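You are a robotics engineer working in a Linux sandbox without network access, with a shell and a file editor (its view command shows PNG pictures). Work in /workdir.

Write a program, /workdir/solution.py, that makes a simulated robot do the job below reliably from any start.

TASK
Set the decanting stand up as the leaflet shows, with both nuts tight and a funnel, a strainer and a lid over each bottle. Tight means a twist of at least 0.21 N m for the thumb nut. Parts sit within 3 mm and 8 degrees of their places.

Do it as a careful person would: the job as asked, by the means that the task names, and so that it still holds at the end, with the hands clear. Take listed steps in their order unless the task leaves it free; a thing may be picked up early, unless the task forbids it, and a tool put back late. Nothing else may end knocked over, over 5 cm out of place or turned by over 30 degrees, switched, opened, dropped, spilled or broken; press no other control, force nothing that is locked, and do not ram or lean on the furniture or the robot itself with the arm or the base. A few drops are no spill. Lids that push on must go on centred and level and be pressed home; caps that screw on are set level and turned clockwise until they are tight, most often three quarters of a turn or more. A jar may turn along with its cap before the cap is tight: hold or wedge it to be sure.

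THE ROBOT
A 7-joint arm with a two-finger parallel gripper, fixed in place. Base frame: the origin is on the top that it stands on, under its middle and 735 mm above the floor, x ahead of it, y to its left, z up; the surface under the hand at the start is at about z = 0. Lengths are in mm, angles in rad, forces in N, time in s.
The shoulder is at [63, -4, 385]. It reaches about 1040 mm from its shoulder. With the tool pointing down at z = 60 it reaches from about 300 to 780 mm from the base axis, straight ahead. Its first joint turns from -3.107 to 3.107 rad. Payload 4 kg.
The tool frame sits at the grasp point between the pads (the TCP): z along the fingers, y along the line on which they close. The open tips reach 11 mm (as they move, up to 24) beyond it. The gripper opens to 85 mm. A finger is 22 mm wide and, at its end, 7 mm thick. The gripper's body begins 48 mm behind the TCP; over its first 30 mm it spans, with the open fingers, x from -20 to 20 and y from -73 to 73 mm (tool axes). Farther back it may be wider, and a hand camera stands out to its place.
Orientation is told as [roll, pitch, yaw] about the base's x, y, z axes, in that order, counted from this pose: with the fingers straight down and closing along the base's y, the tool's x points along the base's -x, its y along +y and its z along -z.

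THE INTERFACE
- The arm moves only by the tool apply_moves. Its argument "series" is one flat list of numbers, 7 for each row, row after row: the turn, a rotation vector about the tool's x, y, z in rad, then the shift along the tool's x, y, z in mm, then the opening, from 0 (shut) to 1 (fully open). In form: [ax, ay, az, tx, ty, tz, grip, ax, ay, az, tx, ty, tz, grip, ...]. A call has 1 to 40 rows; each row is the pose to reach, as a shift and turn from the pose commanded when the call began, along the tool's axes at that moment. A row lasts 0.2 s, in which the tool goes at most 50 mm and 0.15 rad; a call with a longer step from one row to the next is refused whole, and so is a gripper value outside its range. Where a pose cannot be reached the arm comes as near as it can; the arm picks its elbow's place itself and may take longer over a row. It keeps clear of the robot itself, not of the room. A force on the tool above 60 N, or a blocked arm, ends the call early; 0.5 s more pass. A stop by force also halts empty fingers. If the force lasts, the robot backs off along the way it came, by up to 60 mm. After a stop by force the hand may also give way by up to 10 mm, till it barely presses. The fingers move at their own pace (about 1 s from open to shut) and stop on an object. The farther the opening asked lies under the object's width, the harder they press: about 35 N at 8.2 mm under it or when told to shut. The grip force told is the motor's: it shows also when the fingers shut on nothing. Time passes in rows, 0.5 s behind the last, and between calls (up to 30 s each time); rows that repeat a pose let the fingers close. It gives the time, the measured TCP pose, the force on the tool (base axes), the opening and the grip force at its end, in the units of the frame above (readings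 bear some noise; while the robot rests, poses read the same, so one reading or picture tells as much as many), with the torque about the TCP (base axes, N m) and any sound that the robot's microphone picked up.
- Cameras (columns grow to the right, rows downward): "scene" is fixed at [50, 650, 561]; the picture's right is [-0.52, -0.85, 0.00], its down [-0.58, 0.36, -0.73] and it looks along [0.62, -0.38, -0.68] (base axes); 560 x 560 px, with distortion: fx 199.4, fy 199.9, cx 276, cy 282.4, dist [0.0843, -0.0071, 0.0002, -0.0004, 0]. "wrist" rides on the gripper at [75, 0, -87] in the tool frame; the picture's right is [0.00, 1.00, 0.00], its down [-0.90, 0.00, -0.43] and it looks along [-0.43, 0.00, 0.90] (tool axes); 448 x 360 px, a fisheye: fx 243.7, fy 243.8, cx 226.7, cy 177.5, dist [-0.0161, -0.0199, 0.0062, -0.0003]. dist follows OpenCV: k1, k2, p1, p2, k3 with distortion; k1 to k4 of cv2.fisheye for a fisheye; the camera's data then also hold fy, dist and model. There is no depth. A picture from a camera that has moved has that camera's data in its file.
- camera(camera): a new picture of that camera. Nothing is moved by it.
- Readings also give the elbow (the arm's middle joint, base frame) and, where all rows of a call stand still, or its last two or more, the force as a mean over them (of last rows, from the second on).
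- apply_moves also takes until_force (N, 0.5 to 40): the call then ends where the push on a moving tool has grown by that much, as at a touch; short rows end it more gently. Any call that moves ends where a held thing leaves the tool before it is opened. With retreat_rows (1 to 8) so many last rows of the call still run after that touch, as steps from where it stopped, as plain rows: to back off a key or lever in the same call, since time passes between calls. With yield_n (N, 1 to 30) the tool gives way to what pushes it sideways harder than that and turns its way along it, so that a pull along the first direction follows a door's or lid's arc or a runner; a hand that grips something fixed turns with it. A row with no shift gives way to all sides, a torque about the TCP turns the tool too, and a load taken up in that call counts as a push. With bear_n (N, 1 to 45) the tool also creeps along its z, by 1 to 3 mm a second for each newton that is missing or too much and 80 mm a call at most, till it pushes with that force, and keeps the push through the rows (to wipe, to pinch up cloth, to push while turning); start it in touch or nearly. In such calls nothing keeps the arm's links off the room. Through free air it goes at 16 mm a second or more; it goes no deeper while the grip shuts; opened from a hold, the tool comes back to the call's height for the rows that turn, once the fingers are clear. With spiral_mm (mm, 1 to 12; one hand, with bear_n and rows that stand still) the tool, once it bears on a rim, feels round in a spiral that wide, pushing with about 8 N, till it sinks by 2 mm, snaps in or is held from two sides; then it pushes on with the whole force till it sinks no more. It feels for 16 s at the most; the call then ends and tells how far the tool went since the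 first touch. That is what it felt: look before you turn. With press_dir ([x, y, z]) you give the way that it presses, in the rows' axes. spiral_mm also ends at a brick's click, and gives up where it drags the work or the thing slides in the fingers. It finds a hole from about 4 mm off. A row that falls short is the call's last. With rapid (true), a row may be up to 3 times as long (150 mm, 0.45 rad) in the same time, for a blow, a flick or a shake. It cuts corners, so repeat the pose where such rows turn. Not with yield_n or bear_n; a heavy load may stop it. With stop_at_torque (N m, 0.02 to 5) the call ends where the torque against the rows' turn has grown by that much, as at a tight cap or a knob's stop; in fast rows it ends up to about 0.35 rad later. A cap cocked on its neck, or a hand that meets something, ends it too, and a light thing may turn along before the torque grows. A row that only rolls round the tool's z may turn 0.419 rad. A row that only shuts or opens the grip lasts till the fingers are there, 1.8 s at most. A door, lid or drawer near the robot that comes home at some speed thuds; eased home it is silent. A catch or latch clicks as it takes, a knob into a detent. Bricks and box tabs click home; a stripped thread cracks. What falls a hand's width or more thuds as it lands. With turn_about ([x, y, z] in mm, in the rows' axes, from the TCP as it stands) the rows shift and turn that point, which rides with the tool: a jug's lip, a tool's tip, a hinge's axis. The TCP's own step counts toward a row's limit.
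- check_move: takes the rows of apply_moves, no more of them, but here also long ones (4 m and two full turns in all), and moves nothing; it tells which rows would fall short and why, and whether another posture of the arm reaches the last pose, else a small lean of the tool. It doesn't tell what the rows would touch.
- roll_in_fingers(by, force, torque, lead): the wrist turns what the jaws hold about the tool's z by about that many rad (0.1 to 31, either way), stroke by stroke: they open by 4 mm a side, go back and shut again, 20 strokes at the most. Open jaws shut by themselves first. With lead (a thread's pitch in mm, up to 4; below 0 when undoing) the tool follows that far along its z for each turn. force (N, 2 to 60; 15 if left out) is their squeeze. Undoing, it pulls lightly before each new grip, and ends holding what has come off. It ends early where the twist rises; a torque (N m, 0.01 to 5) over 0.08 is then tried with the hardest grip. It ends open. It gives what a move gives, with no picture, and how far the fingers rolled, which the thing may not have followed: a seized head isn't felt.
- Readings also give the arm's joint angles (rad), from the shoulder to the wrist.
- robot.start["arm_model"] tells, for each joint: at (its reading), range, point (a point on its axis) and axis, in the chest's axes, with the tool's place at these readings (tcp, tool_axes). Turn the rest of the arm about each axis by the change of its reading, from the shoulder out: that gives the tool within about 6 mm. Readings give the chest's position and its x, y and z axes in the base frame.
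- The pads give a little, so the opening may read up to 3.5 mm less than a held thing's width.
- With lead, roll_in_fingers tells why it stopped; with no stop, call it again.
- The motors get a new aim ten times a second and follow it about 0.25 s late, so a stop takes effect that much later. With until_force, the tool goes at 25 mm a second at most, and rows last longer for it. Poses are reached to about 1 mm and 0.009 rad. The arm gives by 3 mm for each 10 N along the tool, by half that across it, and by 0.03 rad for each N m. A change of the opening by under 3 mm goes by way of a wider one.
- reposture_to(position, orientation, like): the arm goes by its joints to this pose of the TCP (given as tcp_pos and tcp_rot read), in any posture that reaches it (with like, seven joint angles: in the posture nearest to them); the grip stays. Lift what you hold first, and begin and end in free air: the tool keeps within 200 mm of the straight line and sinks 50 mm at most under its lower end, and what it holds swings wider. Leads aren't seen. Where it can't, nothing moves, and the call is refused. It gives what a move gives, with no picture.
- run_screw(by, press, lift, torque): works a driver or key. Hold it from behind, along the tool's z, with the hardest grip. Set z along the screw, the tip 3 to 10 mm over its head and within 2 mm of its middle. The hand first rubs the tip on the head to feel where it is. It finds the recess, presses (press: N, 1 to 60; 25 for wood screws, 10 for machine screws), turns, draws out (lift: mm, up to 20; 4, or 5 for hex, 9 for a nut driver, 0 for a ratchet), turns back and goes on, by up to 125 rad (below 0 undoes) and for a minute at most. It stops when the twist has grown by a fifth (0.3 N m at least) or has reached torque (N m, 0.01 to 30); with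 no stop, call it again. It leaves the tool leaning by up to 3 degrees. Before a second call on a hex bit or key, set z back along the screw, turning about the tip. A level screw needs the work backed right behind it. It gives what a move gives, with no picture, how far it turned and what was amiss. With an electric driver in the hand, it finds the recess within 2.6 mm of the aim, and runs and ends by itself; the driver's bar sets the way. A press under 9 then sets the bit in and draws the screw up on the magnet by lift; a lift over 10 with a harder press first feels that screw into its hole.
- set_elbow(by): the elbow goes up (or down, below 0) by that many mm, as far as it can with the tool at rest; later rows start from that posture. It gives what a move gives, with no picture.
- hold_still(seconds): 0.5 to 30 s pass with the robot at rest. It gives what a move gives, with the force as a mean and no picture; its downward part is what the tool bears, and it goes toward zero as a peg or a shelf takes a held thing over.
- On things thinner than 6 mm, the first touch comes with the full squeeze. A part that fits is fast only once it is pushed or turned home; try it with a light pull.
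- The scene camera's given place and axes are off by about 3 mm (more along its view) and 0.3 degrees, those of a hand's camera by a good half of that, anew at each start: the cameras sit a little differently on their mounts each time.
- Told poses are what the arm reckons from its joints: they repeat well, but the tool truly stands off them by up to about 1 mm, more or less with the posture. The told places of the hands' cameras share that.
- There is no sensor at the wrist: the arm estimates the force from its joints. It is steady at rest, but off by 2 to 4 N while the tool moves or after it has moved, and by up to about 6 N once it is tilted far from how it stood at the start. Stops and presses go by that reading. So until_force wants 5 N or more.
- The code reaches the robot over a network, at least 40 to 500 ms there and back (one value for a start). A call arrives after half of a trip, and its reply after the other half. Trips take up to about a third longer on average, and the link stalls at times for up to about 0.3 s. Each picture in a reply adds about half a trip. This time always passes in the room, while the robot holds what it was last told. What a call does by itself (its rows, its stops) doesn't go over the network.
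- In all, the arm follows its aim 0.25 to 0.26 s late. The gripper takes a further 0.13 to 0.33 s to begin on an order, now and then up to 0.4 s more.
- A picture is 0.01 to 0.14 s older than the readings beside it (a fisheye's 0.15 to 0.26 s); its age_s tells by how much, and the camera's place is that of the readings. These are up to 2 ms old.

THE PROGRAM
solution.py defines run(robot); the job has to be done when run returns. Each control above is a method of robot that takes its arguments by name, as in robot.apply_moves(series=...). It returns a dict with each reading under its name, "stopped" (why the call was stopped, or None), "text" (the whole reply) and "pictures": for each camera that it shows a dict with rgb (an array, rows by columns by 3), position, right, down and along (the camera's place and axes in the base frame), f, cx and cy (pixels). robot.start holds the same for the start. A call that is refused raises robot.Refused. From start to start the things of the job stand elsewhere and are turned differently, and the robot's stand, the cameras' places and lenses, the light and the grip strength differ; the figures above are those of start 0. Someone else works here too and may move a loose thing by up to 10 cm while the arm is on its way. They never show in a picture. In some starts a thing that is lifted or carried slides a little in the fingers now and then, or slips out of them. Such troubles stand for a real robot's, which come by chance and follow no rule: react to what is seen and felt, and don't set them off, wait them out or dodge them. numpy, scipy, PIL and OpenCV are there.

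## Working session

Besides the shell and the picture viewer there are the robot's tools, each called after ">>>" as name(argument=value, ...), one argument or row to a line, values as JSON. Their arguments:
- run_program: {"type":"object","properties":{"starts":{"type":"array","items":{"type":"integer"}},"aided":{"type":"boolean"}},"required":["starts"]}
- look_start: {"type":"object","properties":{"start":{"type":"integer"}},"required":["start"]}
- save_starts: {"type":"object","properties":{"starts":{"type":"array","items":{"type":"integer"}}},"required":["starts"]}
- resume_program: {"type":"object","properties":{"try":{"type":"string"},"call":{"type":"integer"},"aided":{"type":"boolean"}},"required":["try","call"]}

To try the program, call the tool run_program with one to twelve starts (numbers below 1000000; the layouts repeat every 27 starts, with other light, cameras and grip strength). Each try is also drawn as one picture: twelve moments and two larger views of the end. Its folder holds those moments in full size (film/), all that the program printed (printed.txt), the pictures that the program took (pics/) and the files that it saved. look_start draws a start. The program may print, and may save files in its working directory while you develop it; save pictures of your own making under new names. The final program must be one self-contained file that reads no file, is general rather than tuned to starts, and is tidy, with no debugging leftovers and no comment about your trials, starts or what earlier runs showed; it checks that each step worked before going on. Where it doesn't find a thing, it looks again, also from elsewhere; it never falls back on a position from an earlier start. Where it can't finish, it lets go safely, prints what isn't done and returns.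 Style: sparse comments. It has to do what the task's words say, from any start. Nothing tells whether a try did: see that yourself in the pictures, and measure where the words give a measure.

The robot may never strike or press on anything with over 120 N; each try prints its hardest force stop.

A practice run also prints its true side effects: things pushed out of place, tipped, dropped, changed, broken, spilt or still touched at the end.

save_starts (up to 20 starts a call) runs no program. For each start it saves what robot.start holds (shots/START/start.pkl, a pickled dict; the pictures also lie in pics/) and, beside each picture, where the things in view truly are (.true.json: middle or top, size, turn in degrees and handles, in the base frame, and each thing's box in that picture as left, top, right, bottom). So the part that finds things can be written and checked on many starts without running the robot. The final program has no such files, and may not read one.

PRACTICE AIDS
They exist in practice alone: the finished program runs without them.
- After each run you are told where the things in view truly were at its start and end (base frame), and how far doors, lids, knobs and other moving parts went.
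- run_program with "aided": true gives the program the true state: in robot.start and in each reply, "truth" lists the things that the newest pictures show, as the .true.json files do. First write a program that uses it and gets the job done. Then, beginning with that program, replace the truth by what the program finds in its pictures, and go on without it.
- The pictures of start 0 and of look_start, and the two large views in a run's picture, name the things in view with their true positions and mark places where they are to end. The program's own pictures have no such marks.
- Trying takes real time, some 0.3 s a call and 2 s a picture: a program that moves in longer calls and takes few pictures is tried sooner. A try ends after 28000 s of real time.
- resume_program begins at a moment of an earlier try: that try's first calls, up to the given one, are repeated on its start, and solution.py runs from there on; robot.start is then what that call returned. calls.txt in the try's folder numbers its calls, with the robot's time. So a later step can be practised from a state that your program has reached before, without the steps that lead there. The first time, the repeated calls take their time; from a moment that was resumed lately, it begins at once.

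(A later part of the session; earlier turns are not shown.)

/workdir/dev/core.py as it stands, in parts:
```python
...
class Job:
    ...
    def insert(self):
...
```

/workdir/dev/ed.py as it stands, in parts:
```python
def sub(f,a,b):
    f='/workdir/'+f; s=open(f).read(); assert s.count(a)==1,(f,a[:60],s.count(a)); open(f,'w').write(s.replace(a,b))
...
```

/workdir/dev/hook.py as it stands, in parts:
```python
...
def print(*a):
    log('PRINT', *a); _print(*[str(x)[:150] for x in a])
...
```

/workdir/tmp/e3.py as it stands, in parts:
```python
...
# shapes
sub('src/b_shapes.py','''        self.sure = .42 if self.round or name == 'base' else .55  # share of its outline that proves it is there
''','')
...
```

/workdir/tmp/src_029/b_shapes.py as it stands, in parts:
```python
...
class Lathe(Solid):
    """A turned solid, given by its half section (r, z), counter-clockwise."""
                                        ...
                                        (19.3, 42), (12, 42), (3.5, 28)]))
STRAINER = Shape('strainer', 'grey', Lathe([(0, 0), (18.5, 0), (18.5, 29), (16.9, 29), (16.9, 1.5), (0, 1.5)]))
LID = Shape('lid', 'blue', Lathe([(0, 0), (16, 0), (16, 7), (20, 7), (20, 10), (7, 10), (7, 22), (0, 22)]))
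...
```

```bash
cd /workdir && cat src/h_plan.py
```

```text
# ---------------------------------------------------------------- grips and places

Grip = collections.namedtuple('Grip', 'T width wide cost')
Plan = collections.namedtuple('Plan', 'cost grip T')

# For round parts: bands (lower end, upper end, width, cost) with holds (height on the axis, depth behind the tips).
BANDS = {
    BOTTLE: [((0, 60, 28, 0), [(50, 14), (52, 8), (38, 11), (26, 11), (38, 6), (15, 6), (30, 3.5)]),
             ((67, 80, 18, 3), [(77, 6), (77, 3.5)])],
    SLEEVE: [((0, 102, 18, 0), [(88, 14), (80, 7), (55, 7), (80, 3), (60, 3), (30, 4)])],
    NUT: [((4, 14, 30, 0), [(9, 6.5), (9, 4.5), (10, 3), (9, 11), (6.5, 3), (8, 3.5)]),
          ((10, 14, 30, 4), [(12, 1.8)]), ((0, 3.5, 18, 4), [(1, 2.4)])],
    FUNNEL: [((40, 62, 42, 0), [(53, 8), (54, 4), (51, 14), (45, 5)]), ((0, 28, 10, 3), [(16, 10), (14, 4)])],
    STRAINER: [((0, 29, 37, 0), [(25, 3.4), (22, 5), (17, 6), (15, 13), (9, 5), (4, 3.4)])],
    LID: [((10, 22, 14, 0), [(17, 5), (18, 3), (17, 1.5)]), ((7, 10, 40, 1.5), [(8.5, 4), (8.5, 9)])],
}
SEAT = {NEST: 10, BOTTLE: 14, SLEEVE: 14, BAR: 116, NUT: 131, FUNNEL: 84, STRAINER: 126, LID: 149}
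ENTRY = {NEST: 14, BOTTLE: 26, SLEEVE: POST_TOP, BAR: POST_TOP, NUT: POST_TOP, FUNNEL: 124, STRAINER: 146, LID: 155}
BEARER = {NEST: BASE, BOTTLE: NEST, SLEEVE: BASE, BAR: BASE, NUT: BASE, FUNNEL: BAR, STRAINER: FUNNEL, LID: STRAINER}
# The tilt at which a part lies halfway to upright, and others from which it sinks to that when it is let go.
HALFWAY = {BOTTLE: (90,), SLEEVE: (90,), STRAINER: (90, 110), NUT: (90, 100), FUNNEL: (61, 90, 110), LID: (0, 35, 50),
           NEST: (90,)}
TIGHT_NUT, PITCH, APPROACH, HOVER = 124, 1.25, 55, 28
HOPS = ((0, 0), (1.3, 0), (-1.3, 0), (.7, 1.1), (-.7, -1.1), (-.7, 1.1), (.7, -1.1), (2.5, 0), (-2.5, 0))
TWISTS = (.009, -.009)


def hold(anchor, lean, width, depth, yaw=0):
    axes = turn(Z * yaw) @ turn(Y * lean) @ OUTWARD
    return pose(anchor - axes[:, 2] * (tip_reach(width) - depth), axes)


def clear_of_own(shape, T, width):
    x, y, z = moved(inverse(T), shape.skin).T
    fingers = (abs(y) > width / 2 + .8) & (abs(x) < 12) & (z < tip_reach(width) + 1)
    return not (fingers | (abs(x) < 24) & (z < -42) | (z < -72)).any()


@functools.lru_cache(None)
def grips(shape):
    """The ways to hold a shape, best first: the tool's pose in the shape's frame."""
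    found = []
    if shape.round:
        leans = np.radians(np.arange(-180, 180, 11.25))
        for (low, high, width, cost), holds in BANDS[shape]:
            for (rank, (height, depth)), lean, side in itertools.product(enumerate(holds), leans, (0, -7, 7)):
                T = hold(height * Z, lean, width, depth) @ pose(side * X)
                x, _, z = moved(inverse(T), np.outer(span(low, high, .5), Z)).T
                inset = np.minimum(11 - abs(x), tip_reach(width) - z)
                touch = np.sum(inset > 0) / 2
                if touch > min(5, high - low - 1) and inset.max() > 2.5 and clear_of_own(shape, T, width):
                    merit = cost + .15 * rank + abs(side) / 7 + abs(lean) * (3 if shape is NUT else 1.2)
                    merit += max(8 - touch, 0) / 3 + max(5 - inset.max(), 0) / 2
                    found += [Grip(T, width, width + 18, merit), Grip(T, width, width + 8, merit + .6)]
    else:
        width, height = 2 * shape.high[1], shape.high[2] / 2
        shifts = [x for x in (0, -20, 20, -45, 45, -80, 80) if abs(x) < shape.high[0]]
        leans = np.radians(np.arange(-180, 180, 10) if shape is NEST else np.arange(-50, 51, 10))
        for lean, x, depth in itertools.product(leans, shifts, (7, 5, 2.5, 0)):
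            T = hold(np.array([x, 0, height]), lean, width, depth)
            if abs(lean) < .9 or clear_of_own(shape, T, width):
                found.append(Grip(T, width, width + 14, 1 + 2 * abs(lean) + abs(x) / 30 + (7 - depth) / 6))
        for lean, x, yaw in itertools.product(leans[abs(leans) < 1.3], shifts[:5], (0, np.pi)) if shape is NEST else ():
            T = pose(height * Z, turn(np.pi / 2 * X)) @ hold(np.array([x, 0, 18]), lean, 2 * height, 7, yaw)
            if clear_of_own(shape, T, 2 * height):
                found.append(Grip(T, 2 * height, 2 * height + 18, 5 + abs(lean) + abs(x) / 45))
        bore, depths = (15, (7.5, 6)) if shape is NEST else (14, (10, 6))
        for lean, depth in itertools.product((0, -.15, .15, -.3, .3, -.42, .42), depths):
            cos, sin = np.cos(lean), abs(np.sin(lean))
            if depth * cos + 11 * sin < 10.8:
                half_finger = (11 / cos + 11 * cos + depth * sin) / 2 - sin
                web = 2 * (BOTTLE_X - np.sqrt(bore ** 2 - half_finger ** 2))
                merit = 4 * abs(lean) + (depths[0] - depth) / 4
                found.append(Grip(hold(shape.high[2] * Z, lean, web, depth, np.pi / 2), web, 54, merit))
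    return sorted(found, key=lambda grip: grip.cost)


@functools.lru_cache(None)
def spins(shape):
    """The turns about its own axis that leave the shape the same."""
    return pose(np.zeros(3), turn(np.outer(np.arange(0, TAU, TAU / 36 if shape.round else np.pi), Z)))


def placing_costs(shape, grip, goals, heights, base=None, within=0):
    """The tool poses that set a held shape at the goals, (pose, cost), and their costs. The camera should overlook the base."""
    turned = spins(shape) @ grip.T
    poses = np.concatenate([T @ turned for T, _ in goals])
    extra = np.repeat([cost for _, cost in goals], len(turned)) + strain(pose(Z * 90) @ poses) / 3
    if base:
        extra += norm((moved(poses, 60 * X) - base.centre)[:, :2]) / 200 + 30 * np.maximum(poses[:, 2, 2] + .55, 0)
    return poses, heights.cost(poses, (grip.width, release_width(grip)), extra, within)


def release_width(grip):
    return min(grip.wide, grip.width + 9)


def plans(part, goals, heights, base=None, limit=np.inf, enough=24):
    """Ways to take the part and set it at one of the goals, which are (pose, cost)."""
    found, turned = [], spins(part.shape)
    for grip in grips(part.shape):
        if grip.cost > limit or len(found) > enough and grip.cost > min(plan.cost for plan in found) - .5:
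            break
        taking = heights.cost(part.T @ turned @ grip.T, (grip.wide, grip.width), within=.3)
        if grip.cost + taking.min() < min([limit] + [plan.cost + 3 for plan in found]):
            costs = grip.cost + taking + placing_costs(part.shape, grip, goals, heights, base)[1].min()
            found += [Plan(costs[k], grip, turned[k] @ grip.T) for k in np.argsort(costs)[:8:2] if costs[k] < limit]
    return found


def obstacles(part, scene):
    """The loose parts that leave no room to grip one, the likeliest first."""
    near = sorted((thing for thing in scene.loose(*STEPS) if thing is not part and norm(thing.centre - part.centre) < 190),
                  key=lambda thing: norm(thing.centre - part.centre))
    for count in range(1, len(near) + 1):
        heights, turned = Heights(scene, [part, *near[:count]]), part.T @ spins(part.shape)
        if any(np.isfinite(heights.cost(turned @ grip.T, (grip.wide, grip.width)).min()) for grip in grips(part.shape)):
            return near[:count][::-1]
    return []


def pushes(part, scene):
    """Ways to push a part into the open with the shut fingers, best first: the tool's first pose and its stroke."""
    heights, with_part = Heights(scene, [part]), Heights(scene)
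    skin, found = moved(part.T, part.shape.skin[::2]), []
    rolls = part.shape.round and .3 < part.tilt < 2.8
    leans = turn(np.vstack([0 * Z] + [lean * heading(np.arange(8) * TAU / 8) for lean in (.25, .5, .8)]))

    def crowding(shift, level):
        return np.mean(skin[:, 2] + 2 < heights.levels[level][heights.index(skin + shift)])

    for angle, length in itertools.product(np.arange(32) * TAU / 32, (35, 70)):
        way = heading(angle)
        goal = part.centre + length * way
        hindrance = max(crowding(s * way, 0) for s in span(0, length, 4)) - crowding(0, 0)
        if hindrance < .1 and scene.on_bench(goal + 20 * way):
            near = heights.levels[2][heights.index(goal + 50 * heading(span(0, TAU, .2)))]
            merit = 100 * hindrance + 15 * crowding(length * way, 2) + near.mean() / 10
            merit += abs(norm((goal - SHOULDER)[:2]) - 480) / 100 + rolls * 2 * abs(np.cross(way, part.axis)[2])
            found.append((merit, angle, length))
    for _, angle, length in sorted(found):
        way, starts = heading(angle), []
        along, across, _ = ((skin - part.centre) @ turn(Z * angle)).T
        for height, roll in itertools.product(span(skin[:, 2].min() + 4, skin[:, 2].max() - 5, 6)[:4], range(4)):
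            back = along[(abs(across) < 12) & (skin[:, 2] > height)].min(initial=0) - (12 if roll % 2 else 16)
            axes = leans @ turn(Z * (angle + roll * TAU / 4)) @ OUTWARD
            starts.append(pose((part.centre + back * way) * [1, 1, 0] + height * Z - tip_reach(0) * axes[:, :, 2], axes))
        starts = np.concatenate(starts)
        costs = with_part.cost(starts, [0], starts[:, 2, 3] / 8, within=4)
        for s in span(0, length + 5, 12)[1:]:
            clear = np.isfinite(costs)
            costs[clear] += heights.cost(pose(s * way) @ starts[clear], [0], within=np.inf) / 4
        if np.isfinite(costs.min()):
            yield starts[costs.argmin()], (length + 5) * way


def squared(measured, planned):
    """A part's pose in the tool's frame once the closing fingers have centred it."""
    T = planned.copy()
    T[[0, 2], 3] += (moved(measured, inverse(planned)[:3, 3]))[[0, 2]]
    return T


def free_spots(shape, scene, heights):
    """Three roomy spots on the table, within easy reach."""
    spots = grid(np.arange(100, 700, 20.), np.arange(-500, 600, 20.), [0])
    spots = spots[scene.on_bench(spots) & (abs(norm((spots - SHOULDER)[:, :2]) - 450) < 110)]
    room = np.full(len(spots), 0.)
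    for radius in range(10, 140, 10):
        around = spots[:, None] + radius * heading(span(0, TAU, 10 / radius))
        free = (heights.levels[1][heights.index(around)] <= (0 if radius < shape.radius + 15 else radius / 2)).all(1)
        room += 10 * (free & (room == radius - 10) & scene.on_bench(around).all(1))
    merit = room - abs(norm((spots - SHOULDER)[:, :2]) - 480) / 6 - norm(spots - scene.stand()[0].centre) / 20
    for _ in range(3):
        spot = spots[merit.argmax()]
        merit[norm(spots - spot) < 120] = -np.inf
        yield spot


def resting(shape, spot, tilt, swing):
    """The pose of a shape on the table, tilted toward a direction that is counted from outward."""
    axes = turn(Z * (bearing_of(spot) + swing)) @ turn(Y * tilt)
    return pose(spot - Z * ((shape.skin - shape.centre) @ axes[2]).min() - axes @ shape.centre, axes)


def spare_places(part, tilt, scene):
    """Lists of goals on free parts of the table, best first: upright, halfway to that, and at the part's own tilt."""
    shape, heights = part.shape, Heights(scene, [part])
    spots = list(free_spots(shape, scene, heights))
    ways = list(itertools.product(spots, np.arange(1, 5) * TAU / 4))
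    upright = [(resting(shape, spot, 0, swing), 2 * abs(np.cos(swing))) for spot, swing in ways[::4 if shape.round else 1]]
    yield upright
    if shape in HALFWAY:
        goals, tilts = [], np.radians(HALFWAY[shape])
        for spot, swing in ways:
            sequels = plans(Thing(shape, resting(shape, spot, tilts[0], swing)), upright, heights, enough=0)
            goals += [(resting(shape, spot, angle, swing), min(plan.cost for plan in sequels) + angle)
                      for angle in tilts if sequels and angle < tilt + .5]
        yield from [goals] * bool(goals)
        yield [(resting(shape, spot, tilt, swing), abs(np.cos(swing))) for spot, swing in ways]


def overhead(spot, height):
    """The tool pose from which the camera looks down on a spot, leaning out to far ones."""
    bearing, distance = min(bearing_of(spot), 1.85), norm((spot - SHOULDER)[:2])
    axes = turn(Z * bearing) @ OUTWARD @ turn(Y * (np.clip((distance - 560) / 650, 0, .6) + .1))
    way, ray = heading(bearing), axes @ [-.2, 0, 1]
    place = SHOULDER * [1, 1, 0] + way * distance + ray * height / ray[2] - axes @ [75, 0, -87]
    return pose(place + way * max(310 - (place - SHOULDER) @ way, 0), axes)


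def vantages(target, heights, opening, distances=(210, 250, 300, 360), rolls=(0, -.8, .8, -1.6, 1.6, -2.3, 2.3), apart=60):
    """Pairs of tool poses from which the camera overlooks the target, best first."""
    options = grid(distances, (0, .25, .5, .75), rolls, (0, -.35, .35))
    distance, lean, roll, bank = options.T
    bearing = turn(Z * bearing_of(target))
    axes = bearing @ turn(np.outer(bank, X) - np.outer(lean, Y)) @ turn(np.outer(roll, Z)) @ OUTWARD
    eyes = target - distance[:, None] * (axes @ unit(np.array([-.17, 0, 1])))
    pairs = pose(eyes - axes @ [75, 0, -87], axes)[:, None] @ pose(np.outer(np.unique([-apart, apart]), Y))
    costs = strain(pairs).mean(1) + distance / 100
    order = np.argsort(costs)[:min(80, np.isfinite(costs).sum())]
    for k in order:
        eyes = moved(pairs[k], np.array([75., 0, -87]))
        line = target + np.linspace(.2, 1, 25)[:, None, None] * (eyes - target)
        hidden = (line[..., 2] < heights.levels[1][heights.index(line)]).any(0)
        costs[k] += 100 * (heights.hand_gaps(pairs[k], opening)[2].min() < 20) + 1.5 * hidden.sum()
    return [pairs[k] for k in order[np.argsort(costs[order])] if costs[k] < 100]
```

```bash
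cd /workdir && cat src/i_job.py
```

```text
# ---------------------------------------------------------------- the job

class Job:
    def __init__(self, robot):
        self.arm, self.scene = Arm(robot), Scene()
        self.grip = self.held_at = self.taken_from = None
        self.failed_grips, self.tight, self.searches = [], [], itertools.cycle((0, 80, 40, 120))

    # Looking

    def look_from(self, T):
        self.arm.travel(T, Heights(self.scene), exact=False)
        return self.arm.look()

    def inspect(self, place, **options):
        """Two close views of a place."""
        pairs = vantages(place, Heights(self.scene), self.arm.opening, **options)
        if not pairs:
            raise Setback('there is no clear place to look from')
        return [self.look_from(T) for T in sorted(pairs[0], key=self.arm.off)]

    def scan(self, shift=0, height=350):
        """Views of the whole bench from above."""
        rows = (-280, -80) if not shift else (-380, -190, 0)
        spots = [(x + shift, y, 0) for k, x in enumerate(range(430, -400, -160)) for y in rows[::(-1) ** k]]
        spots = [spot for spot in moved(self.scene.bench, spots) if norm((spot - SHOULDER)[:2]) > 170]
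        return [self.look_from(overhead(spot, height)) for spot in spots]

    def survey(self):
        arm, scene = self.arm, self.scene
        arm.go(pose(Z * (370 - arm.tool[2, 3])) @ arm.tool)
        facing, views = to_polar(arm.tool, 0)[0], []
        for offset in (.8, 0, -.8, -1.4, -.4, .4, 1.2):
            axes = turn(Z * min(facing + offset, 1.65)) @ OUTWARD
            views.append(self.look_from(pose(SHOULDER + axes @ [400, 0, 5], axes @ turn(.55 * Y))))
            if len(views) > 2 and scene.find_leaflet(views):
                break
        else:
            raise Setback('the leaflet was not found')
        views += self.scan()
        scene.survey(views)
        self.confirm(views)
        if scene.missing():
            views += self.scan(shift=80, height=300)
            scene.survey(views)
            self.confirm(views)
        self.find(BASE)
        views = [self.inspect(scene.stand()[0].centre - 40 * Z, rolls=[roll], apart=0)[0] for roll in (-2.3, -.8, .8, 2.3)]
        scene.calibrate(views)

    def confirm(self, views, **where):
        """Looks closely at doubtful new finds, and takes the next best for those that prove wrong."""
        scene = self.scene
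        for _ in range(8):
            doubtful = [thing for thing in scene.loose(BASE, *STEPS)
                        if thing not in scene.confirmed and support(thing, views, scene.things)[0] < .5]
            if not doubtful:
                scene.confirmed = list(scene.things)
                return
            if not scene.measure(doubtful[0], self.inspect(doubtful[0].centre)):
                scene.lost.pop()
                scene.find(views, least=.35, effort=6, **where)

    def retrace(self):
        """Looks for lost parts around where they were last."""
        scene = self.scene
        while scene.lost:
            thing, place = scene.lost.pop()
            if thing.shape in scene.missing():
                views = self.inspect(place, distances=(300, 360), apart=90)
                scene.review(views, place)
                scene.find(views, [thing.shape], around=place, reach=280, least=.5, perched=True)
                scene.find(views, [thing.shape], around=place, reach=280, effort=4)
                self.confirm(views, around=place, reach=280)
                if thing.held and norm((place - scene.stand()[0].centre)[:2]) < 200:
                    self.check_stand(thing.shape)

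    def check_stand(self, shape):
        """A part that fell on the stand may have dropped into its home, or knocked a bottle out."""
        scene = self.scene
        for home in self.homes(shape) if [shape] == self.remaining()[:1] else []:
            if shape in scene.missing():
                guess = Thing(shape, self.seat(shape, home), home=home)
                scene.things += [guess] * self.seated(guess)
        for bottle in scene.all(BOTTLE) if BAR in self.remaining() else []:
            if bottle.home is not None and not self.seated(bottle):
                bottle.home = None

    def find(self, shape):
        """Searches the bench for missing parts of that shape, and makes sure that there is a loose one."""
        scene = self.scene
        self.retrace()
        for _ in range(2):
            if shape in scene.missing():
                views = self.scan(next(self.searches), height=300)
                scene.find(views, least=.5)
                scene.find(views, [shape], least=.5, perched=True)
                scene.find(views, [shape], least=.4, effort=6)
                self.confirm(views)
        if not scene.loose(shape):
            scene.fall_back(shape)
        if not scene.loose(shape):
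            scene.ruled_out.clear()
            raise Setback(f'no loose {shape.name} was found')

    def locate(self, shape):
        """A loose part of that shape, freshly measured, and the views of it."""
        for _ in range(4):
            self.find(shape)
            part = min(self.scene.loose(shape), key=lambda thing: norm(thing.centre - self.arm.tool[:3, 3]))
            place = part.centre
            views = self.inspect(place)
            present = self.scene.measure(part, views)
            self.scene.review(views, place)
            if present and part in self.scene.things:
                return part, views
        raise Setback(f'the {shape.name} could not be made out')

    # Taking and setting down

    def homes(self, shape):
        """The free places of that shape, in the base's frame."""
        offset = 0 if shape in (NEST, BAR) else POST_X if shape in (SLEEVE, NUT) else BOTTLE_X
        taken = [thing.home[0, 3] for thing in self.scene.all(shape) if thing.home is not None]
        return [pose([x, 0, SEAT[shape]]) for x in sorted({-offset, offset}) if x not in taken]

    def bearer(self, shape, home):
        return min((thing for thing in self.scene.stand() if thing.shape is BEARER[shape]),
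                   key=lambda thing: 0 if thing.home is None else abs(thing.home[0, 3] - home[0, 3]))

    def seat(self, shape, home):
        """The pose of a home, halfway between where the base and the part that bears it have it."""
        base, bearer = self.scene.stand()[0], self.bearer(shape, home)
        T = base.T if bearer is base else bearer.T @ inverse(bearer.home)
        return pose([*((T + base.T) @ home)[:2, 3] / 2, home[2, 3]], turn(Z * yaw_of(base.T)))

    def choose(self, part, goals, **demands):
        """The best plan that the arm can carry out, shunning grips like those that have failed."""
        heights, shunned = Heights(self.scene, [part]), list(self.failed_grips)
        options = plans(part, goals, heights, **demands)
        for _ in range(min(len(options), 12)):
            options.sort(key=lambda plan: plan.cost + sum(6 / (1 + apart(part.T @ plan.T, T) / 10) for T in shunned))
            plan = options.pop(0)
            target = part.T @ plan.T
            if self.arm.can_reach([target @ pose(-APPROACH * Z), target], heights):
                return plan
            shunned.append(target)

    def take(self, part, views, plan):
        arm, scene = self.arm, self.scene
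        self.grip, above = plan.grip, part.T @ plan.T @ pose(-APPROACH * Z)
        self.failed_grips.append(part.T @ plan.T)
        arm.travel(above, Heights(scene))
        arm.open_to(self.grip.wide)
        view = arm.look()
        spread = play(1.5, .1, .001, .01) if part.tilt < .03 else play(1.5, .5, .03, .01)
        if scene.trial(part, [view], spread, (4, 2))[0] < part.sure - .12:
            raise Setback(f'the {part.shape.name} is not where it was')
        fit([([part], spread)], [view, view] + views, scene.things, (3, 2))
        target = part.T @ plan.T
        arm.go(target @ pose(-28 * Z))
        if arm.go(target, 4, until_force=8):
            arm.go(target, 1.5, until_force=8)
        if arm.off(target) > 2.5:
            arm.go(above)
            raise Setback(f'the fingers did not get round the {part.shape.name}')
        arm.open_to(0)
        if abs(arm.opening - self.grip.width + .7) > 3:
            arm.open_to(self.grip.wide)
            arm.go(above)
            scene.lose(part)
            raise Setback(f'the {part.shape.name} was not gripped as planned')
        self.held_at, self.taken_from = squared(inverse(arm.tool) @ part.T, inverse(plan.T)), part.T
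        part.T, part.held, arm.load = self.held_at, True, part
        arm.go(pose(25 * Z) @ arm.tool, 8)
        self.failed_grips.pop()

    def weigh_up(self, view):
        """Measures how the load sits in the fingers: much as it was gripped, unless it has plainly slid."""
        load = self.arm.load
        others = [thing for thing in self.scene.things if thing is not load]

        def trial(lean, spread, reaches):
            thing = Thing(load.shape, pose(axes=turn(Y * lean)) @ self.held_at, held=True)
            fit([([thing], spread)], [view], others, reaches)
            return support(thing, [view], others)[0], thing.T

        share, load.T = trial(0, (1.2, 1, .4, .005, .01 if load.shape.round else .05, .015), (4, 2, 2))
        slid, T = max((trial(lean, (4, 1, 4, .02, .15, .03), (9, 5, 3, 2)) for lean in (0, -.2, .2)), key=lambda t: t[0])
        turned = norm(T[:3, 2] - load.axis) > (.04 if load.shape.radius > 30 else .1)
        if slid > max(share + (-.02 if turned else .12), .35):
            load.T = self.held_at = T

    def ways_down(self, goal, base=None):
        """Tool poses that have the load at the goal, and their costs; at a price, it may be let go a little too high."""
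        load, goals = self.arm.load, [(pose(Z * short) @ goal, price) for short, price in ((0, 0), (2, 1), (6, 5))]
        poses, costs = placing_costs(load.shape, self.grip._replace(T=inverse(load.T)), goals, Heights(self.scene), base, 2)
        return poses[:len(poses) // 3], costs.reshape(3, -1).min(0)

    def carry(self, goal, clearance, base=None):
        """Brings the load that far above the goal. Returns whether the arm could."""
        arm, heights = self.arm, Heights(self.scene)
        poses, costs = self.ways_down(goal, base)
        options = [poses[k] for k in np.argsort(costs)[:24:2 if arm.load.shape.round else 1] if np.isfinite(costs[k])]
        for k, T in enumerate(options + options[:2]):
            above = pose(Z * clearance) @ T
            if (k < len(options) or arm.swing_over(T)) and arm.can_reach([above, T], heights):
                arm.travel(above, heights)
                return True
        return False

    def carry_home(self, home):
        shape = self.arm.load.shape
        if not self.carry(self.seat(shape, home), max(ENTRY[shape], POST_TOP) + HOVER - SEAT[shape], self.scene.stand()[0]):
            raise Setback(f'the {shape.name} cannot be fitted as it is held')

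    def aim(self, goal):
        """The tool pose nearest to the present one that has the load at the goal."""
        load = self.arm.load
        turned = pose(np.zeros(3), turn(np.outer(np.arange(0, TAU, .002 if load.shape.round else np.pi), Z)))
        poses = goal @ turned @ inverse(load.T)
        return poses[np.sum(poses[:, :3, :3] * self.arm.tool[:3, :3], (1, 2)).argmax()]

    def release(self, goal, home=None):
        arm, load = self.arm, self.arm.load
        arm.load, load.T, load.held, load.home = None, goal, False, home
        arm.open_to(release_width(self.grip))
        arm.go(arm.tool @ pose(-APPROACH * Z), 14)
        arm.open_to(85)

    def set_aside(self, stages):
        """Sets the load down at the best goal of the first list that has a fit one, or else where it came from."""
        arm = self.arm
        self.weigh_up(arm.look())
        for goals in itertools.chain(stages, [[(self.taken_from, 0)]]):
            goal, _ = min(goals, key=lambda goal: goal[1] + self.ways_down(goal[0])[1].min())
            if self.carry(goal, 30):
                break
        else:
            raise Setback(f'the {arm.load.shape.name} cannot be set down as it is held')
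        self.weigh_up(arm.look())
        target = self.aim(goal)
        arm.go(pose(8 * Z) @ target, 10)
        arm.go(pose(-2 * Z) @ target, 1, until_force=5)
        self.release(goal)

    def shift(self, part, views):
        """Moves a loose part to a free place. Returns whether it could be gripped for that."""
        for goals in spare_places(part, part.tilt, self.scene):
            plan = self.choose(part, goals)
            if plan:
                self.take(part, views, plan)
                self.set_aside([goals])
                return True
        return False

    def push(self, part):
        """Pushes a part out of a tight place. Returns whether there was a way to."""
        arm, heights = self.arm, Heights(self.scene)
        for start, stroke in itertools.islice(pushes(part, self.scene), 12):
            above = start @ pose(-APPROACH * Z)
            if all(apart(start, T) > 4 for T in self.failed_grips) and arm.can_reach([above, start, pose(stroke) @ start], heights):
                self.failed_grips.append(start)
                arm.travel(above, heights)
                arm.open_to(0)
                arm.go(start @ pose(-28 * Z))
                if not arm.go(start, 3, until_force=8):
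                    arm.go(pose(stroke) @ start, 3, until_force=16)
                self.scene.lose(part, part.centre + arm.tool[:3, 3] - start[:3, 3])
                self.scene.ruled_out.clear()
                arm.go(arm.tool @ pose(-APPROACH * Z), 14)
                arm.open_to(85)
                return True
        return False

    def make_room(self, part):
        for thing in obstacles(part, self.scene):
            views = self.inspect(thing.centre)
            if not self.scene.measure(thing, views) or self.shift(thing, views):
                return
        if not self.push(part):
            self.scene.lose(part)
            raise Setback(f'there is no way to grip the {part.shape.name}')

    # Fitting

    def follow_stand(self, views, doubted=None):
        """Measures the stand in the views, and looks for it where they do not show it. Returns whether they did."""
        scene = self.scene
        if scene.track_stand(views, doubted=doubted) > .4:
            return True
        if not scene.find_stand(views):
            self.arm.go(pose(Z * (300 - self.arm.tool[2, 3])) @ self.arm.tool)
            if not scene.find_stand([self.look_from(overhead(scene.stand()[0].centre * [1, 1, 0] + shift, 380))
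                                     for shift in moved(pose(axes=scene.bench[:3, :3]), np.outer((-80, 80), X))]):
                raise Setback('the stand was not found')
        return False

    def align(self, home):
        """Brings the load over its home by sight. Returns the tool pose that seats it."""
        arm, scene, shape = self.arm, self.scene, self.arm.load.shape
        hover = ENTRY[shape] + HOVER - SEAT[shape]
        for tolerance in (5, 5, 5, 10, 15, 20):
            view = arm.look()
            self.weigh_up(view)
            if not self.follow_stand([view]):
                self.carry_home(home)
                continue
            bearer = self.bearer(shape, home)
            if bearer.home is not None:
                fit([([bearer], play(.7, .03, 3e-4, .005))], [view], scene.things, (2, 2))
            target = self.aim(self.seat(shape, home))
            if arm.off(pose(Z * hover) @ target) < tolerance:
                return target
            arm.go(pose(Z * max(arm.tool[2, 3] - target[2, 3], hover)) @ target, 14, until_force=15)
            arm.go(pose(Z * hover) @ target, 20)
        raise Setback(f'the {shape.name} could not be lined up')

    def lower(self, target, depth):
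        """Goes down toward the seat till it bears, slowly near the entry and the seat. Returns the gap that is left."""
        arm = self.arm
        levels = np.arange(depth + 6, -9, -1.5)
        levels = levels[(abs(levels - depth) < 6) | (levels < 13) | (np.arange(len(levels)) % 3 == 0)]
        levels = levels[levels < arm.tool[2, 3] - target[2, 3] - .5]
        if len(levels):
            arm.follow(pose(np.outer(levels, Z)) @ target, until_force=7)
        return arm.tool[2, 3] - target[2, 3]

    def feel_in(self, target, depth, slack):
        """Lowers the load into its seat; where it lands on a rim, it is lifted and tried a little to the side."""
        arm, gap, landings = self.arm, depth + 3, []
        ahead = unit(target[:3, 0] * [1, 1, 0])
        tries = [pose(x * ahead + y * np.cross(Z, ahead)) @ target for x, y in HOPS]
        if not arm.load.shape.round:
            tries[1:1] = [target @ arm.load.T @ pose(axes=turn(Z * twist)) @ inverse(arm.load.T) for twist in TWISTS]
        for shifted in tries:
            if landings:
                arm.go(pose(3 * Z) @ arm.commanded)
            arm.go(pose(Z * (gap + 3)) @ shifted, 8, until_force=15)
            before, gap = np.inf, self.lower(shifted, depth)
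            while slack < gap < before - 2:
                before, gap = gap, self.lower(shifted, depth)
            if gap <= slack:
                return True
            landings.append(gap)
            if gap > depth + 2.5:
                break
        if min(landings) > depth + 1:
            self.held_at = pose((depth - min(landings)) * target[2, :3]) @ self.held_at
        return False

    def insert(self):
        arm, shape = self.arm, self.arm.load.shape
        base, depth = self.scene.stand()[0], ENTRY[shape] - SEAT[shape]
        home = min(self.homes(shape), key=lambda T: self.ways_down(self.seat(shape, T), base)[1].min())
        self.carry_home(home)
        for slack in (3, 4.5, 6, 6):
            target = self.align(home)
            if self.feel_in(target, depth, min(slack, depth * (.35 + slack / 20))):
                return self.release(self.seat(shape, home), home)
            arm.go(pose(Z * (depth + HOVER)) @ target, 14)
        raise Setback(f'the {shape.name} does not go in')

    def seated(self, part):
        """Looks whether a fitted part is in its place; in doubt, also from another side."""
        for rolls in ((0, -.8, .8), (-1.6, 1.6, -2.3, 2.3)):
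            part.T = self.seat(part.shape, part.home)
            views = self.inspect(part.centre, rolls=rolls)
            self.follow_stand(views, part)
            part.T = self.seat(part.shape, part.home)
            if self.scene.at_home(part, views):
                return True
        return False

    def install(self, shape):
        """Fits one part. Where no grip serves both to take and to fit it, it is first set down nearby."""
        for _ in range(5):
            part, views = self.locate(shape)
            seats = [(self.seat(shape, home), 0) for home in self.homes(shape)]
            plan = self.choose(part, seats, base=self.scene.stand()[0], limit=8)
            if plan:
                self.take(part, views, plan)
                self.insert()
                if self.seated(part):
                    return
                part.home = None
                raise Setback(f'the {shape.name} is not seated')
            if not self.shift(part, views):
                self.make_room(part)
        raise Setback(f'no grip was found to fit the {shape.name}')

    def twist(self, **stroke):
        """Turns the nut between the fingers. Returns by how much, and whether the twist rose to the torque asked for."""
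        arm = self.arm
        stopped = arm.read(arm.robot.roll_in_fingers(**stroke)) or ''
        arm.asked = arm.opening
        if stopped and 'twist' not in stopped and 'too hard' not in stopped:
            raise Setback(f'the nut could not be turned ({stopped})')
        return arm.reply['fingers rolled'], 'rose to the torque' in stopped

    def tighten(self, nut):
        """Runs the nut down till the twist rises at once, and ends with a short stroke at the hardest grip."""
        arm, scene = self.arm, self.scene
        poses = pose(nut.T[:3, 3]) @ spins(NUT) @ hold(9 * Z, 0, 30, 6)
        target = poses[Heights(scene, [nut]).cost(poses, [40]).argmin()]
        arm.travel(target @ pose(-APPROACH * Z), Heights(scene))
        arm.open_to(44)
        view = arm.look()
        if not self.follow_stand([view]):
            raise Setback('the stand has been moved')
        fit([([nut], play(1, .1, .002))], [view], scene.things, (3, 2))
        target[:2, 3] = nut.centre[:2]
        arm.go(target @ pose(-20 * Z))
        if arm.go(target, 4, until_force=8) and arm.go(target, 1.5, until_force=8) and arm.off(target) > 3:
            raise Setback('the fingers did not get round the nut')
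        start = nut.T[2, 3]
        for _ in range(8):
            rolled, firm = self.twist(by=12, force=15, torque=.3, lead=PITCH)
            if rolled < 1:
                break
            nut.home[2, 3] = nut.T[2, 3] = max(nut.T[2, 3] - rolled / TAU * PITCH, TIGHT_NUT)
            arm.go(pose(target[:3, 3] + Z * (nut.T[2, 3] - start), tipped(-arm.tool[:3, 2]).T @ arm.tool[:3, :3]))
        firm |= self.twist(by=.35, force=60, torque=.5)[1]
        arm.go(arm.tool @ pose(-APPROACH * Z), 14)
        arm.open_to(85)
        if not firm:
            raise Setback('the nut did not come tight')
        nut.home[2, 3] = nut.T[2, 3] = TIGHT_NUT
        if not self.seated(nut):
            raise Setback('the nut is not down on the bar')
        self.tight.append(nut)

    def recover(self):
        """Empties the hand and lifts it clear."""
        arm, scene = self.arm, self.scene
        if arm.load and arm.opening > 6:
            try:
                self.set_aside(spare_places(arm.load, Thing(arm.load.shape, arm.tool @ arm.load.T).tilt, scene))
            except (Setback, arm.robot.Refused):
                pass
        if arm.load:
            scene.lose(arm.load, arm.tool[:3, 3])
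            arm.load = None
        if arm.opening > 6:
            arm.open_to(max(arm.asked, arm.opening + 4))
        arm.go(arm.tool @ pose(-30 * Z), 14)
        arm.open_to(85)

    def attempt(self, step, *arguments):
        for _ in range(8):
            try:
                return step(*arguments)
            except (Setback, self.arm.robot.Refused) as setback:
                reason = str(setback)
                print('Setback:', reason)
                self.recover()
        raise Setback(reason)

    def remaining(self):
        steps = list(STEPS)
        for thing in self.scene.stand()[1:]:
            steps.remove(thing.shape)
        return steps

    def advance(self):
        """Does the next step."""
        self.retrace()
        slack = [nut for nut in self.scene.all(NUT) if nut.home is not None and nut not in self.tight]
        if slack:
            self.tighten(slack[0])
        elif self.remaining():
            self.install(self.remaining()[0])

    def final_check(self):
        """Looks at the uppermost parts once more; a lid that is out of place is to be fitted again."""
        for lid in self.scene.all(LID):
            if not self.seated(lid):
                lid.home = None


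def run(robot):
    job = Job(robot)
    try:
        job.attempt(job.survey)
        for _ in range(2 * len(STEPS)):
            if job.remaining():
                job.attempt(job.advance)
                if not job.remaining():
                    job.attempt(job.final_check)
    except Setback as setback:
        print(f'Stopped, as {setback}.')
    job.arm.go(pose(Z * 40) @ job.arm.tool)
    left = [f'fit a {shape.name}' for shape in job.remaining()] + ['tighten a nut'] * (2 - len(job.tight))
    print(f'Not done: {", ".join(left)}.' if left else 'The stand is set up.')
```

```bash
cd /workdir && cat dev/ed.py dev/build.py && cp -r src tmp/src_039 && python3 - <<'E'
import sys; sys.path.insert(0,'dev')
from ed import *
sub('src/b_shapes.py',"Lathe([(0, 0), (18.5, 0), (18.5, 29), (16.9, 29), (16.9, 1.5), (0, 1.5)])","Lathe([(0, 0), (17.5, 0), (18.5, 1), (18.5, 29), (16.9, 29), (16.9, 1.8), (0, 1.8)])")
E
python3 dev/build.py hook; export OPENBLAS_NUM_THREADS=1; cat tmp/st3.py; time python3 tmp/st3.py
```

```text
def sub(f,a,b):
    f='/workdir/'+f; s=open(f).read(); assert s.count(a)==1,(f,a[:60],s.count(a)); open(f,'w').write(s.replace(a,b))
def between(f,start,end,new):
    f='/workdir/'+f; s=open(f).read(); assert s.count(start)==1,(f,start,s.count(start)); i=s.index(start); j=s.index(end,i+len(start)) if end else len(s); open(f,'w').write(s[:i]+new+s[j:])
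import glob,sys
src=''.join(open(f).read() for f in sorted(glob.glob('/workdir/src/*.py'))).rstrip('\n')+'\n'
open('/workdir/dev/core.py','w').write(src)
if len(sys.argv)>1:
    extra=''.join('\n\n'+open(f'/workdir/dev/{a}.py').read() for a in sys.argv[1:] if a!='final')
    open('/workdir/solution.py','w').write(src+extra)
print(len(src.splitlines()),'lines')
1937 lines
import sys; sys.path.insert(0,'/workdir/tmp')
from ds import *
for run,a,b,sh,c in [('038_start1036',79,80,NUT,(265,358,7)),('038_start1036',153,154,NUT,(265,358,7)),('038_start1036',227,228,NUT,(265,358,7)),('038_start1101',95,96,STRAINER,(387,192,18)),('038_start1101',100,101,STRAINER,(601,100,14)),('038_start1101',106,107,STRAINER,(565,365,22)),('029_start125',122,123,STRAINER,None),('029_start119',160,161,STRAINER,None)]:
    va,S=shot(run,a,0); vb,_=shot(run,b,0); vb.mount=va.mount; V=[va,vb]
    th=min(S.loose(sh),key=lambda t:norm(t.centre-c) if c else -t.tilt); ax=th.axis.copy(); ok=S.measure(th,V)
    print(run,a,ok,th.centre,ax,th.axis,round(support(th,V,S.things)[0],2),round(colour_share(th,V),2))
n=bad=0
for run,a,b,c,t in items('nut','at_home',('024','029','038')):
    V,S,th=get(run,a,b,c,NUT)
    if th is None: continue
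    n+=1
    if right_way_up(th,V,[x for x in S.things if x is not th])[2,2]<0: bad+=1; print(run,a,c)
print(n,bad)
038_start1036 79 True [265.5  358.14   7.13] [-0.  0.  1.] [-0. -0. -1.] 0.54 0.57
038_start1036 153 True [265.3  358.2    7.04] [-0.02  0.16  0.99] [-0. -0. -1.] 0.58 0.42
038_start1036 227 True [265.35 358.2    7.68] [ 0.01 -0.03 -1.  ] [-0.03 -0.04 -1.  ] 0.59 0.53
038_start1101 95 True [387.33 192.05  18.38] [-0.94  0.35  0.02] [-0.93  0.36  0.01] 0.66 0.97
038_start1101 100 True [601.15 100.47  13.97] [0. 0. 1.] [ 0. -0. -1.] 0.53 1.0
038_start1101 106 True [565.62 365.43  22.77] [0. 0. 1.] [0. 0. 1.] 0.62 0.69
029_start125 122 True [677.15 298.31  26.52] [-0.39 -0.92  0.02] [-0.38 -0.92  0.01] 0.74 0.63
029_start119 160 True [409.16 463.34  18.42] [-0.21 -0.98 -0.04] [ 0.16  0.99 -0.02] 0.74 0.98
98 0
real	0m27.607s
user	0m26.251s
sys	0m1.177s
```

```bash
cd /workdir && cat dev/hook.py; nproc; ls runs | tail -15; df -h /workdir | tail -1
```

```text
import pickle as _pk, time as _tm, sys as _sys, traceback as _tb, os as _os
np.set_printoptions(precision=1, suppress=True, linewidth=200)
_LOG = open('log.txt', 'a', buffering=1); _T0 = _tm.time(); _S = dict(job=None, n=0, calls=0)
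_os.makedirs('v', exist_ok=True)
_print = print
def log(*a):
    j = _S['job']
    _print(f"[{_tm.time()-_T0:4.0f} c{_S['calls']} t{j.arm.reply['t'] if j and 't' in j.arm.reply else 0:.0f}]", *a, file=_LOG)
def print(*a):
    log('PRINT', *a); _print(*[str(x)[:150] for x in a])
def _name(sh): return next(k for k, v in globals().items() if v is sh and k.isupper())
def _state(j): return dict(things=[(_name(t.shape), t.T.copy(), t.held, t.home) for t in j.scene.things], bench=j.scene.bench, mount=j.arm.mount.T, told=_S['told'], tool=j.arm.tool)
def _d(x):
    if isinstance(x, Thing): return f"{x.shape.name}@{x.centre}" + (f"T{np.degrees(x.tilt):.0f}" if x.tilt > .02 and not x.held else '')
    if isinstance(x, Shape): return x.name
    if isinstance(x, Plan): return f'plan{x.cost:.1f}'
    if isinstance(x, np.ndarray) and x.shape == (4, 4): return f"{x[:3,3]}t{np.degrees(np.arccos(min(abs(x[2,2]),1))):.0f}"
    if isinstance(x, View): return f'v{x.n}'
    if isinstance(x, (list, tuple)): return '' if x and isinstance(x[0], list) else '[' + ' '.join(_d(y) for y in x[:3]) + ('..]' if len(x) > 3 else ']')
    if isinstance(x, float): return f'{x:.2f}'
    return '' if isinstance(x, Heights) or 'generator' in str(x) else str(x)
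def _trace(cls, name, after=None):
    f = getattr(cls, name)
    def g(s, *a, **k):
        args = ' '.join(_d(x) for x in a)
        try: r = f(s, *a, **k)
        except Setback as e: log(name, args, 'SETBACK', e); raise
        if name == 'retrace': return r
        log(name, args, '->', _d(r), after(s, *a) if after else ''); return r
    setattr(cls, name, g)
class _Rob:
    def __init__(s, r): s.r, s.start, s.Refused = r, r.start, r.Refused
    def __getattr__(s, k):
        f = getattr(s.r, k)
        def g(**kw):
            _S['calls'] += 1; r = f(**kw)
            if k == 'camera': _S['pic'] = r
            elif k == 'check_move':
                if 'fall short' in r['text']: log('check_move', r['text'][:260].replace('\n', ' '))
            elif k == 'roll_in_fingers': log(k, r.get('fingers rolled'), r['tcp_pos'], r['opening'], r['stopped'], r.get('sound', ''))
            elif r.get('stopped') and 'as much as was asked' not in r['stopped'] or k != 'apply_moves': log(k, str(r.get('stopped'))[:70], r['tcp_pos'], 'F', r['contact_force'])
            return r
        return g
_look = Arm.look
def _look2(s):
    v = _look(s); v.n = _S['n']; _S['n'] += 1; r = _S['pic']
    _pk.dump(dict(pic=r['pictures']['wrist'], opening=s.opening, truth=r.get('truth'), call=_S['calls'], **_state(_S['job'])), open(f'v/{v.n}.pkl', 'wb')); return v
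Arm.look = _look2
_init = Job.__init__
def _init2(s, robot): _init(s, _Rob(robot)); _S['job'] = s; _S['told'] = s.arm.mount.T
Job.__init__ = _init2
_sup = support
def support(*a):
    r = _sup(*a); _S['sup'] = r; return r
_trace(Job, 'survey', lambda s: ' '.join(_d(t) for t in s.scene.things[1:]) + f" mount {s.arm.mount.T[:3,3]} {1000*turn_of(s.arm.mount.T[:3,:3]@_S['told'][:3,:3].T)}")
_trace(Scene, 'survey', lambda s, v: ' '.join(_d(t) for t in s.things[1:]))
_trace(Scene, 'measure', lambda s, p, v: _d(p) + f' {support(p, v, s.things)[0]:.2f}')
_trace(Scene, 'lose'); _trace(Scene, 'track_stand', lambda s, *a: f'{s.stand()[0].T[:3,3]} {np.degrees(yaw_of(s.stand()[0].T)):.1f}')
_trace(Job, 'take', lambda s, *a: f"tool {_d(s.arm.tool)} o{s.arm.opening} lean{np.degrees(np.arccos(-s.grip.T[2,2])) if s.grip else 0:.0f} q{s.arm.joints}")
_trace(Job, 'weigh_up', lambda s, v: f'{_d(s.arm.load.T)} {support(s.arm.load, [v], s.scene.things)[0]:.2f} ' + ('SLID' if s.held_at is s.arm.load.T else f'{(s.arm.load.T-s.held_at)[:3,3]}'))
_trial = Scene.trial
def _trial2(s, t, *a):
    r = _trial(s, t, *a); _S.setdefault('tr', []).append(f'{r[0]:.2f}{r[2].centre - t.centre}'); return r
Scene.trial = _trial2
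_lower = Job.lower
def _lower2(s, t, d):
    g = _lower(s, t, d); _S.setdefault('gaps', []).append(f"{g:.1f}{'' if s.arm.reply['stopped'] else '!'}"); return g
Job.lower = _lower2
_trace(Job, 'feel_in', lambda s, t, d, k: s.arm.load.shape.name + ' ' + ' '.join(_S.pop('gaps')) + f" err {(s.arm.tool-t)[:3,3] @ t[:3,:3]}")
_trace(Scene, 'at_home', lambda s, p, v: _d(p) + ' ' + ' '.join(_S['tr'][-2:])); _trace(Scene, 'find_stand')
for _n in ('set_aside', 'tighten', 'recover', 'install', 'make_room', 'retrace', 'push'): _trace(Job, _n)
_trace(Arm, 'swing_over', lambda s, t: f'{s.joints}')
_trav = Arm.travel
def _trav2(s, target, h, **k):
    try: _trav(s, target, h, **k)
    finally:
        if s.off(target) > 5: log('travel short', _d(target), _d(s.tool), round(s.off(target)), s.joints)
Arm.travel = _trav2
_run = run
def run(robot):
    try: _run(robot)
    except Exception: log(_tb.format_exc()); raise
    finally:
        import resource; log('END cpu', round(_tm.process_time()), 'MB', resource.getrusage(0).ru_maxrss // 1000)
2
029_start127
029_start128
029_start129
037_start120
038_start1036
038_start1039
038_start1048
038_start1065
038_start1070
038_start1073
038_start108
038_start1101
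038_start1113
038_start1121
038_start1123
/dev/vda        252G   11G   71G  14% /
```

```bash
cd /workdir && export OPENBLAS_NUM_THREADS=1 && python3 - <<'E'
import sys; sys.path.insert(0,'dev')
from ed import *
sub('src/i_job.py',"""    except Setback as setback:
        print(f'Stopped, as {setback}.')""","""    except (Setback, robot.Refused) as setback:
        print(f'Stopped, as {setback}.')""")
E
python3 dev/build.py hook; cat tmp/s1.py | head -30; (time python3 tmp/s1.py 038_start1039 15) 2>&1 | tail -25 | cut -c1-200; awk 'length>130' dev/core.py | wc -l;  awk 'length>120' dev/core.py | wc -l
```

```text
1937 lines
import sys; sys.path.insert(0,'/workdir/dev')
from dv import *
run=sys.argv[1]; last=int(sys.argv[2])
V=[shot(run,n,0)[0] for n in range(last)]
for v in V: v.mount=V[0].mount
S=Scene(); t=time.time(); print(S.find_leaflet(V[:3])); S.survey(V); print(round(time.time()-t),'missing',[s.name for s in S.missing()])
T={}
for v in V:
    for x in v.truth: T[(x['name'],tuple(x['centre']))]=x
for th in S.things[2:]:
    c=min(T.values(),key=lambda x:norm(np.array(x['centre'])-th.centre)); print(th.shape.name,th.centre,round(support(th,V,S.things)[0],2),c['name'],(np.array(c['centre'])-th.centre))
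pal={'red':(0,0,255),'teal':(200,200,0),'blue':(255,0,0),'brass':(0,255,255),'wood':(0,100,180),'black':(0,0,0),'grey':(160,160,160)}
ims=[]
for n in (4,8,11):
    v=V[n]; im=np.full(v.rgb.shape,255,'u1')
    for k in ('grey','wood','red','teal','blue','brass','black'): im[v.colours[k]>0]=pal[k]
    ims+=[overlay(v,S.things[1:],.9,None,False,S.things),cv2.resize(im,None,fx=.9,fy=.9)]
sheet(ims[::2]+ims[1::2],3)
True
31 missing []
board [512.69 -45.28  24.33] 0.67 second decanting stand parts board [ 0.31 -0.72  0.67]
board [161.06 317.86  10.23] 0.64 first decanting stand parts board [0.94 1.14 1.77]
nest [140.65 232.5   15.98] 0.89 bottle nest [ 0.35 -0.5   0.02]
lid [451.62  81.69  16.44] 0.46 dust lid [ 2.38  0.31 -1.44]
nut [109.2  524.79   6.98] 0.76 thumb nut [-0.2   0.21  0.02]
nut [ 13.72 401.73   7.  ] 0.73 thumb nut [ 0.28 -0.73  0.  ]
bar [165.11 323.36  20.99] 0.79 funnel bar [-0.11 -0.36  0.01]
lid [416.78 -51.23  18.99] 0.8 dust lid [-0.78 -0.77  0.01]
sleeve [272.95 327.62  59.02] 0.86 spacer sleeve [ 0.05 -0.62 -0.02]
sleeve [229.48 368.89  59.01] 0.86 spacer sleeve [-0.48  0.11 -0.01]
bottle [661.79  33.51  40.01] 0.59 open frosted bottle [-0.79 -0.51 -0.01]
funnel [237.65 -34.85  31.01] 0.63 cup funnel [ 0.35 -0.15 -0.01]
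strainer [ 370.83 -164.63   14.49] 0.64 strainer cup [ 0.17 -0.37  0.51]
bottle [ 691.99 -124.86   40.  ] 0.57 open frosted bottle [-0.99 -0.14 -0.  ]
base [347.26 143.89  69.51] 0.65 steel stand base [-0.26  0.11  0.49]
funnel [545.74   4.41  24.35] 0.68 cup funnel [ 0.26 -0.41 -1.35]
strainer [ 604.11 -106.99   22.5 ] 0.67 strainer cup [-0.11 -0.01  0.5 ]

real	0m34.990s
user	0m34.464s
sys	0m0.400s
3
27
```

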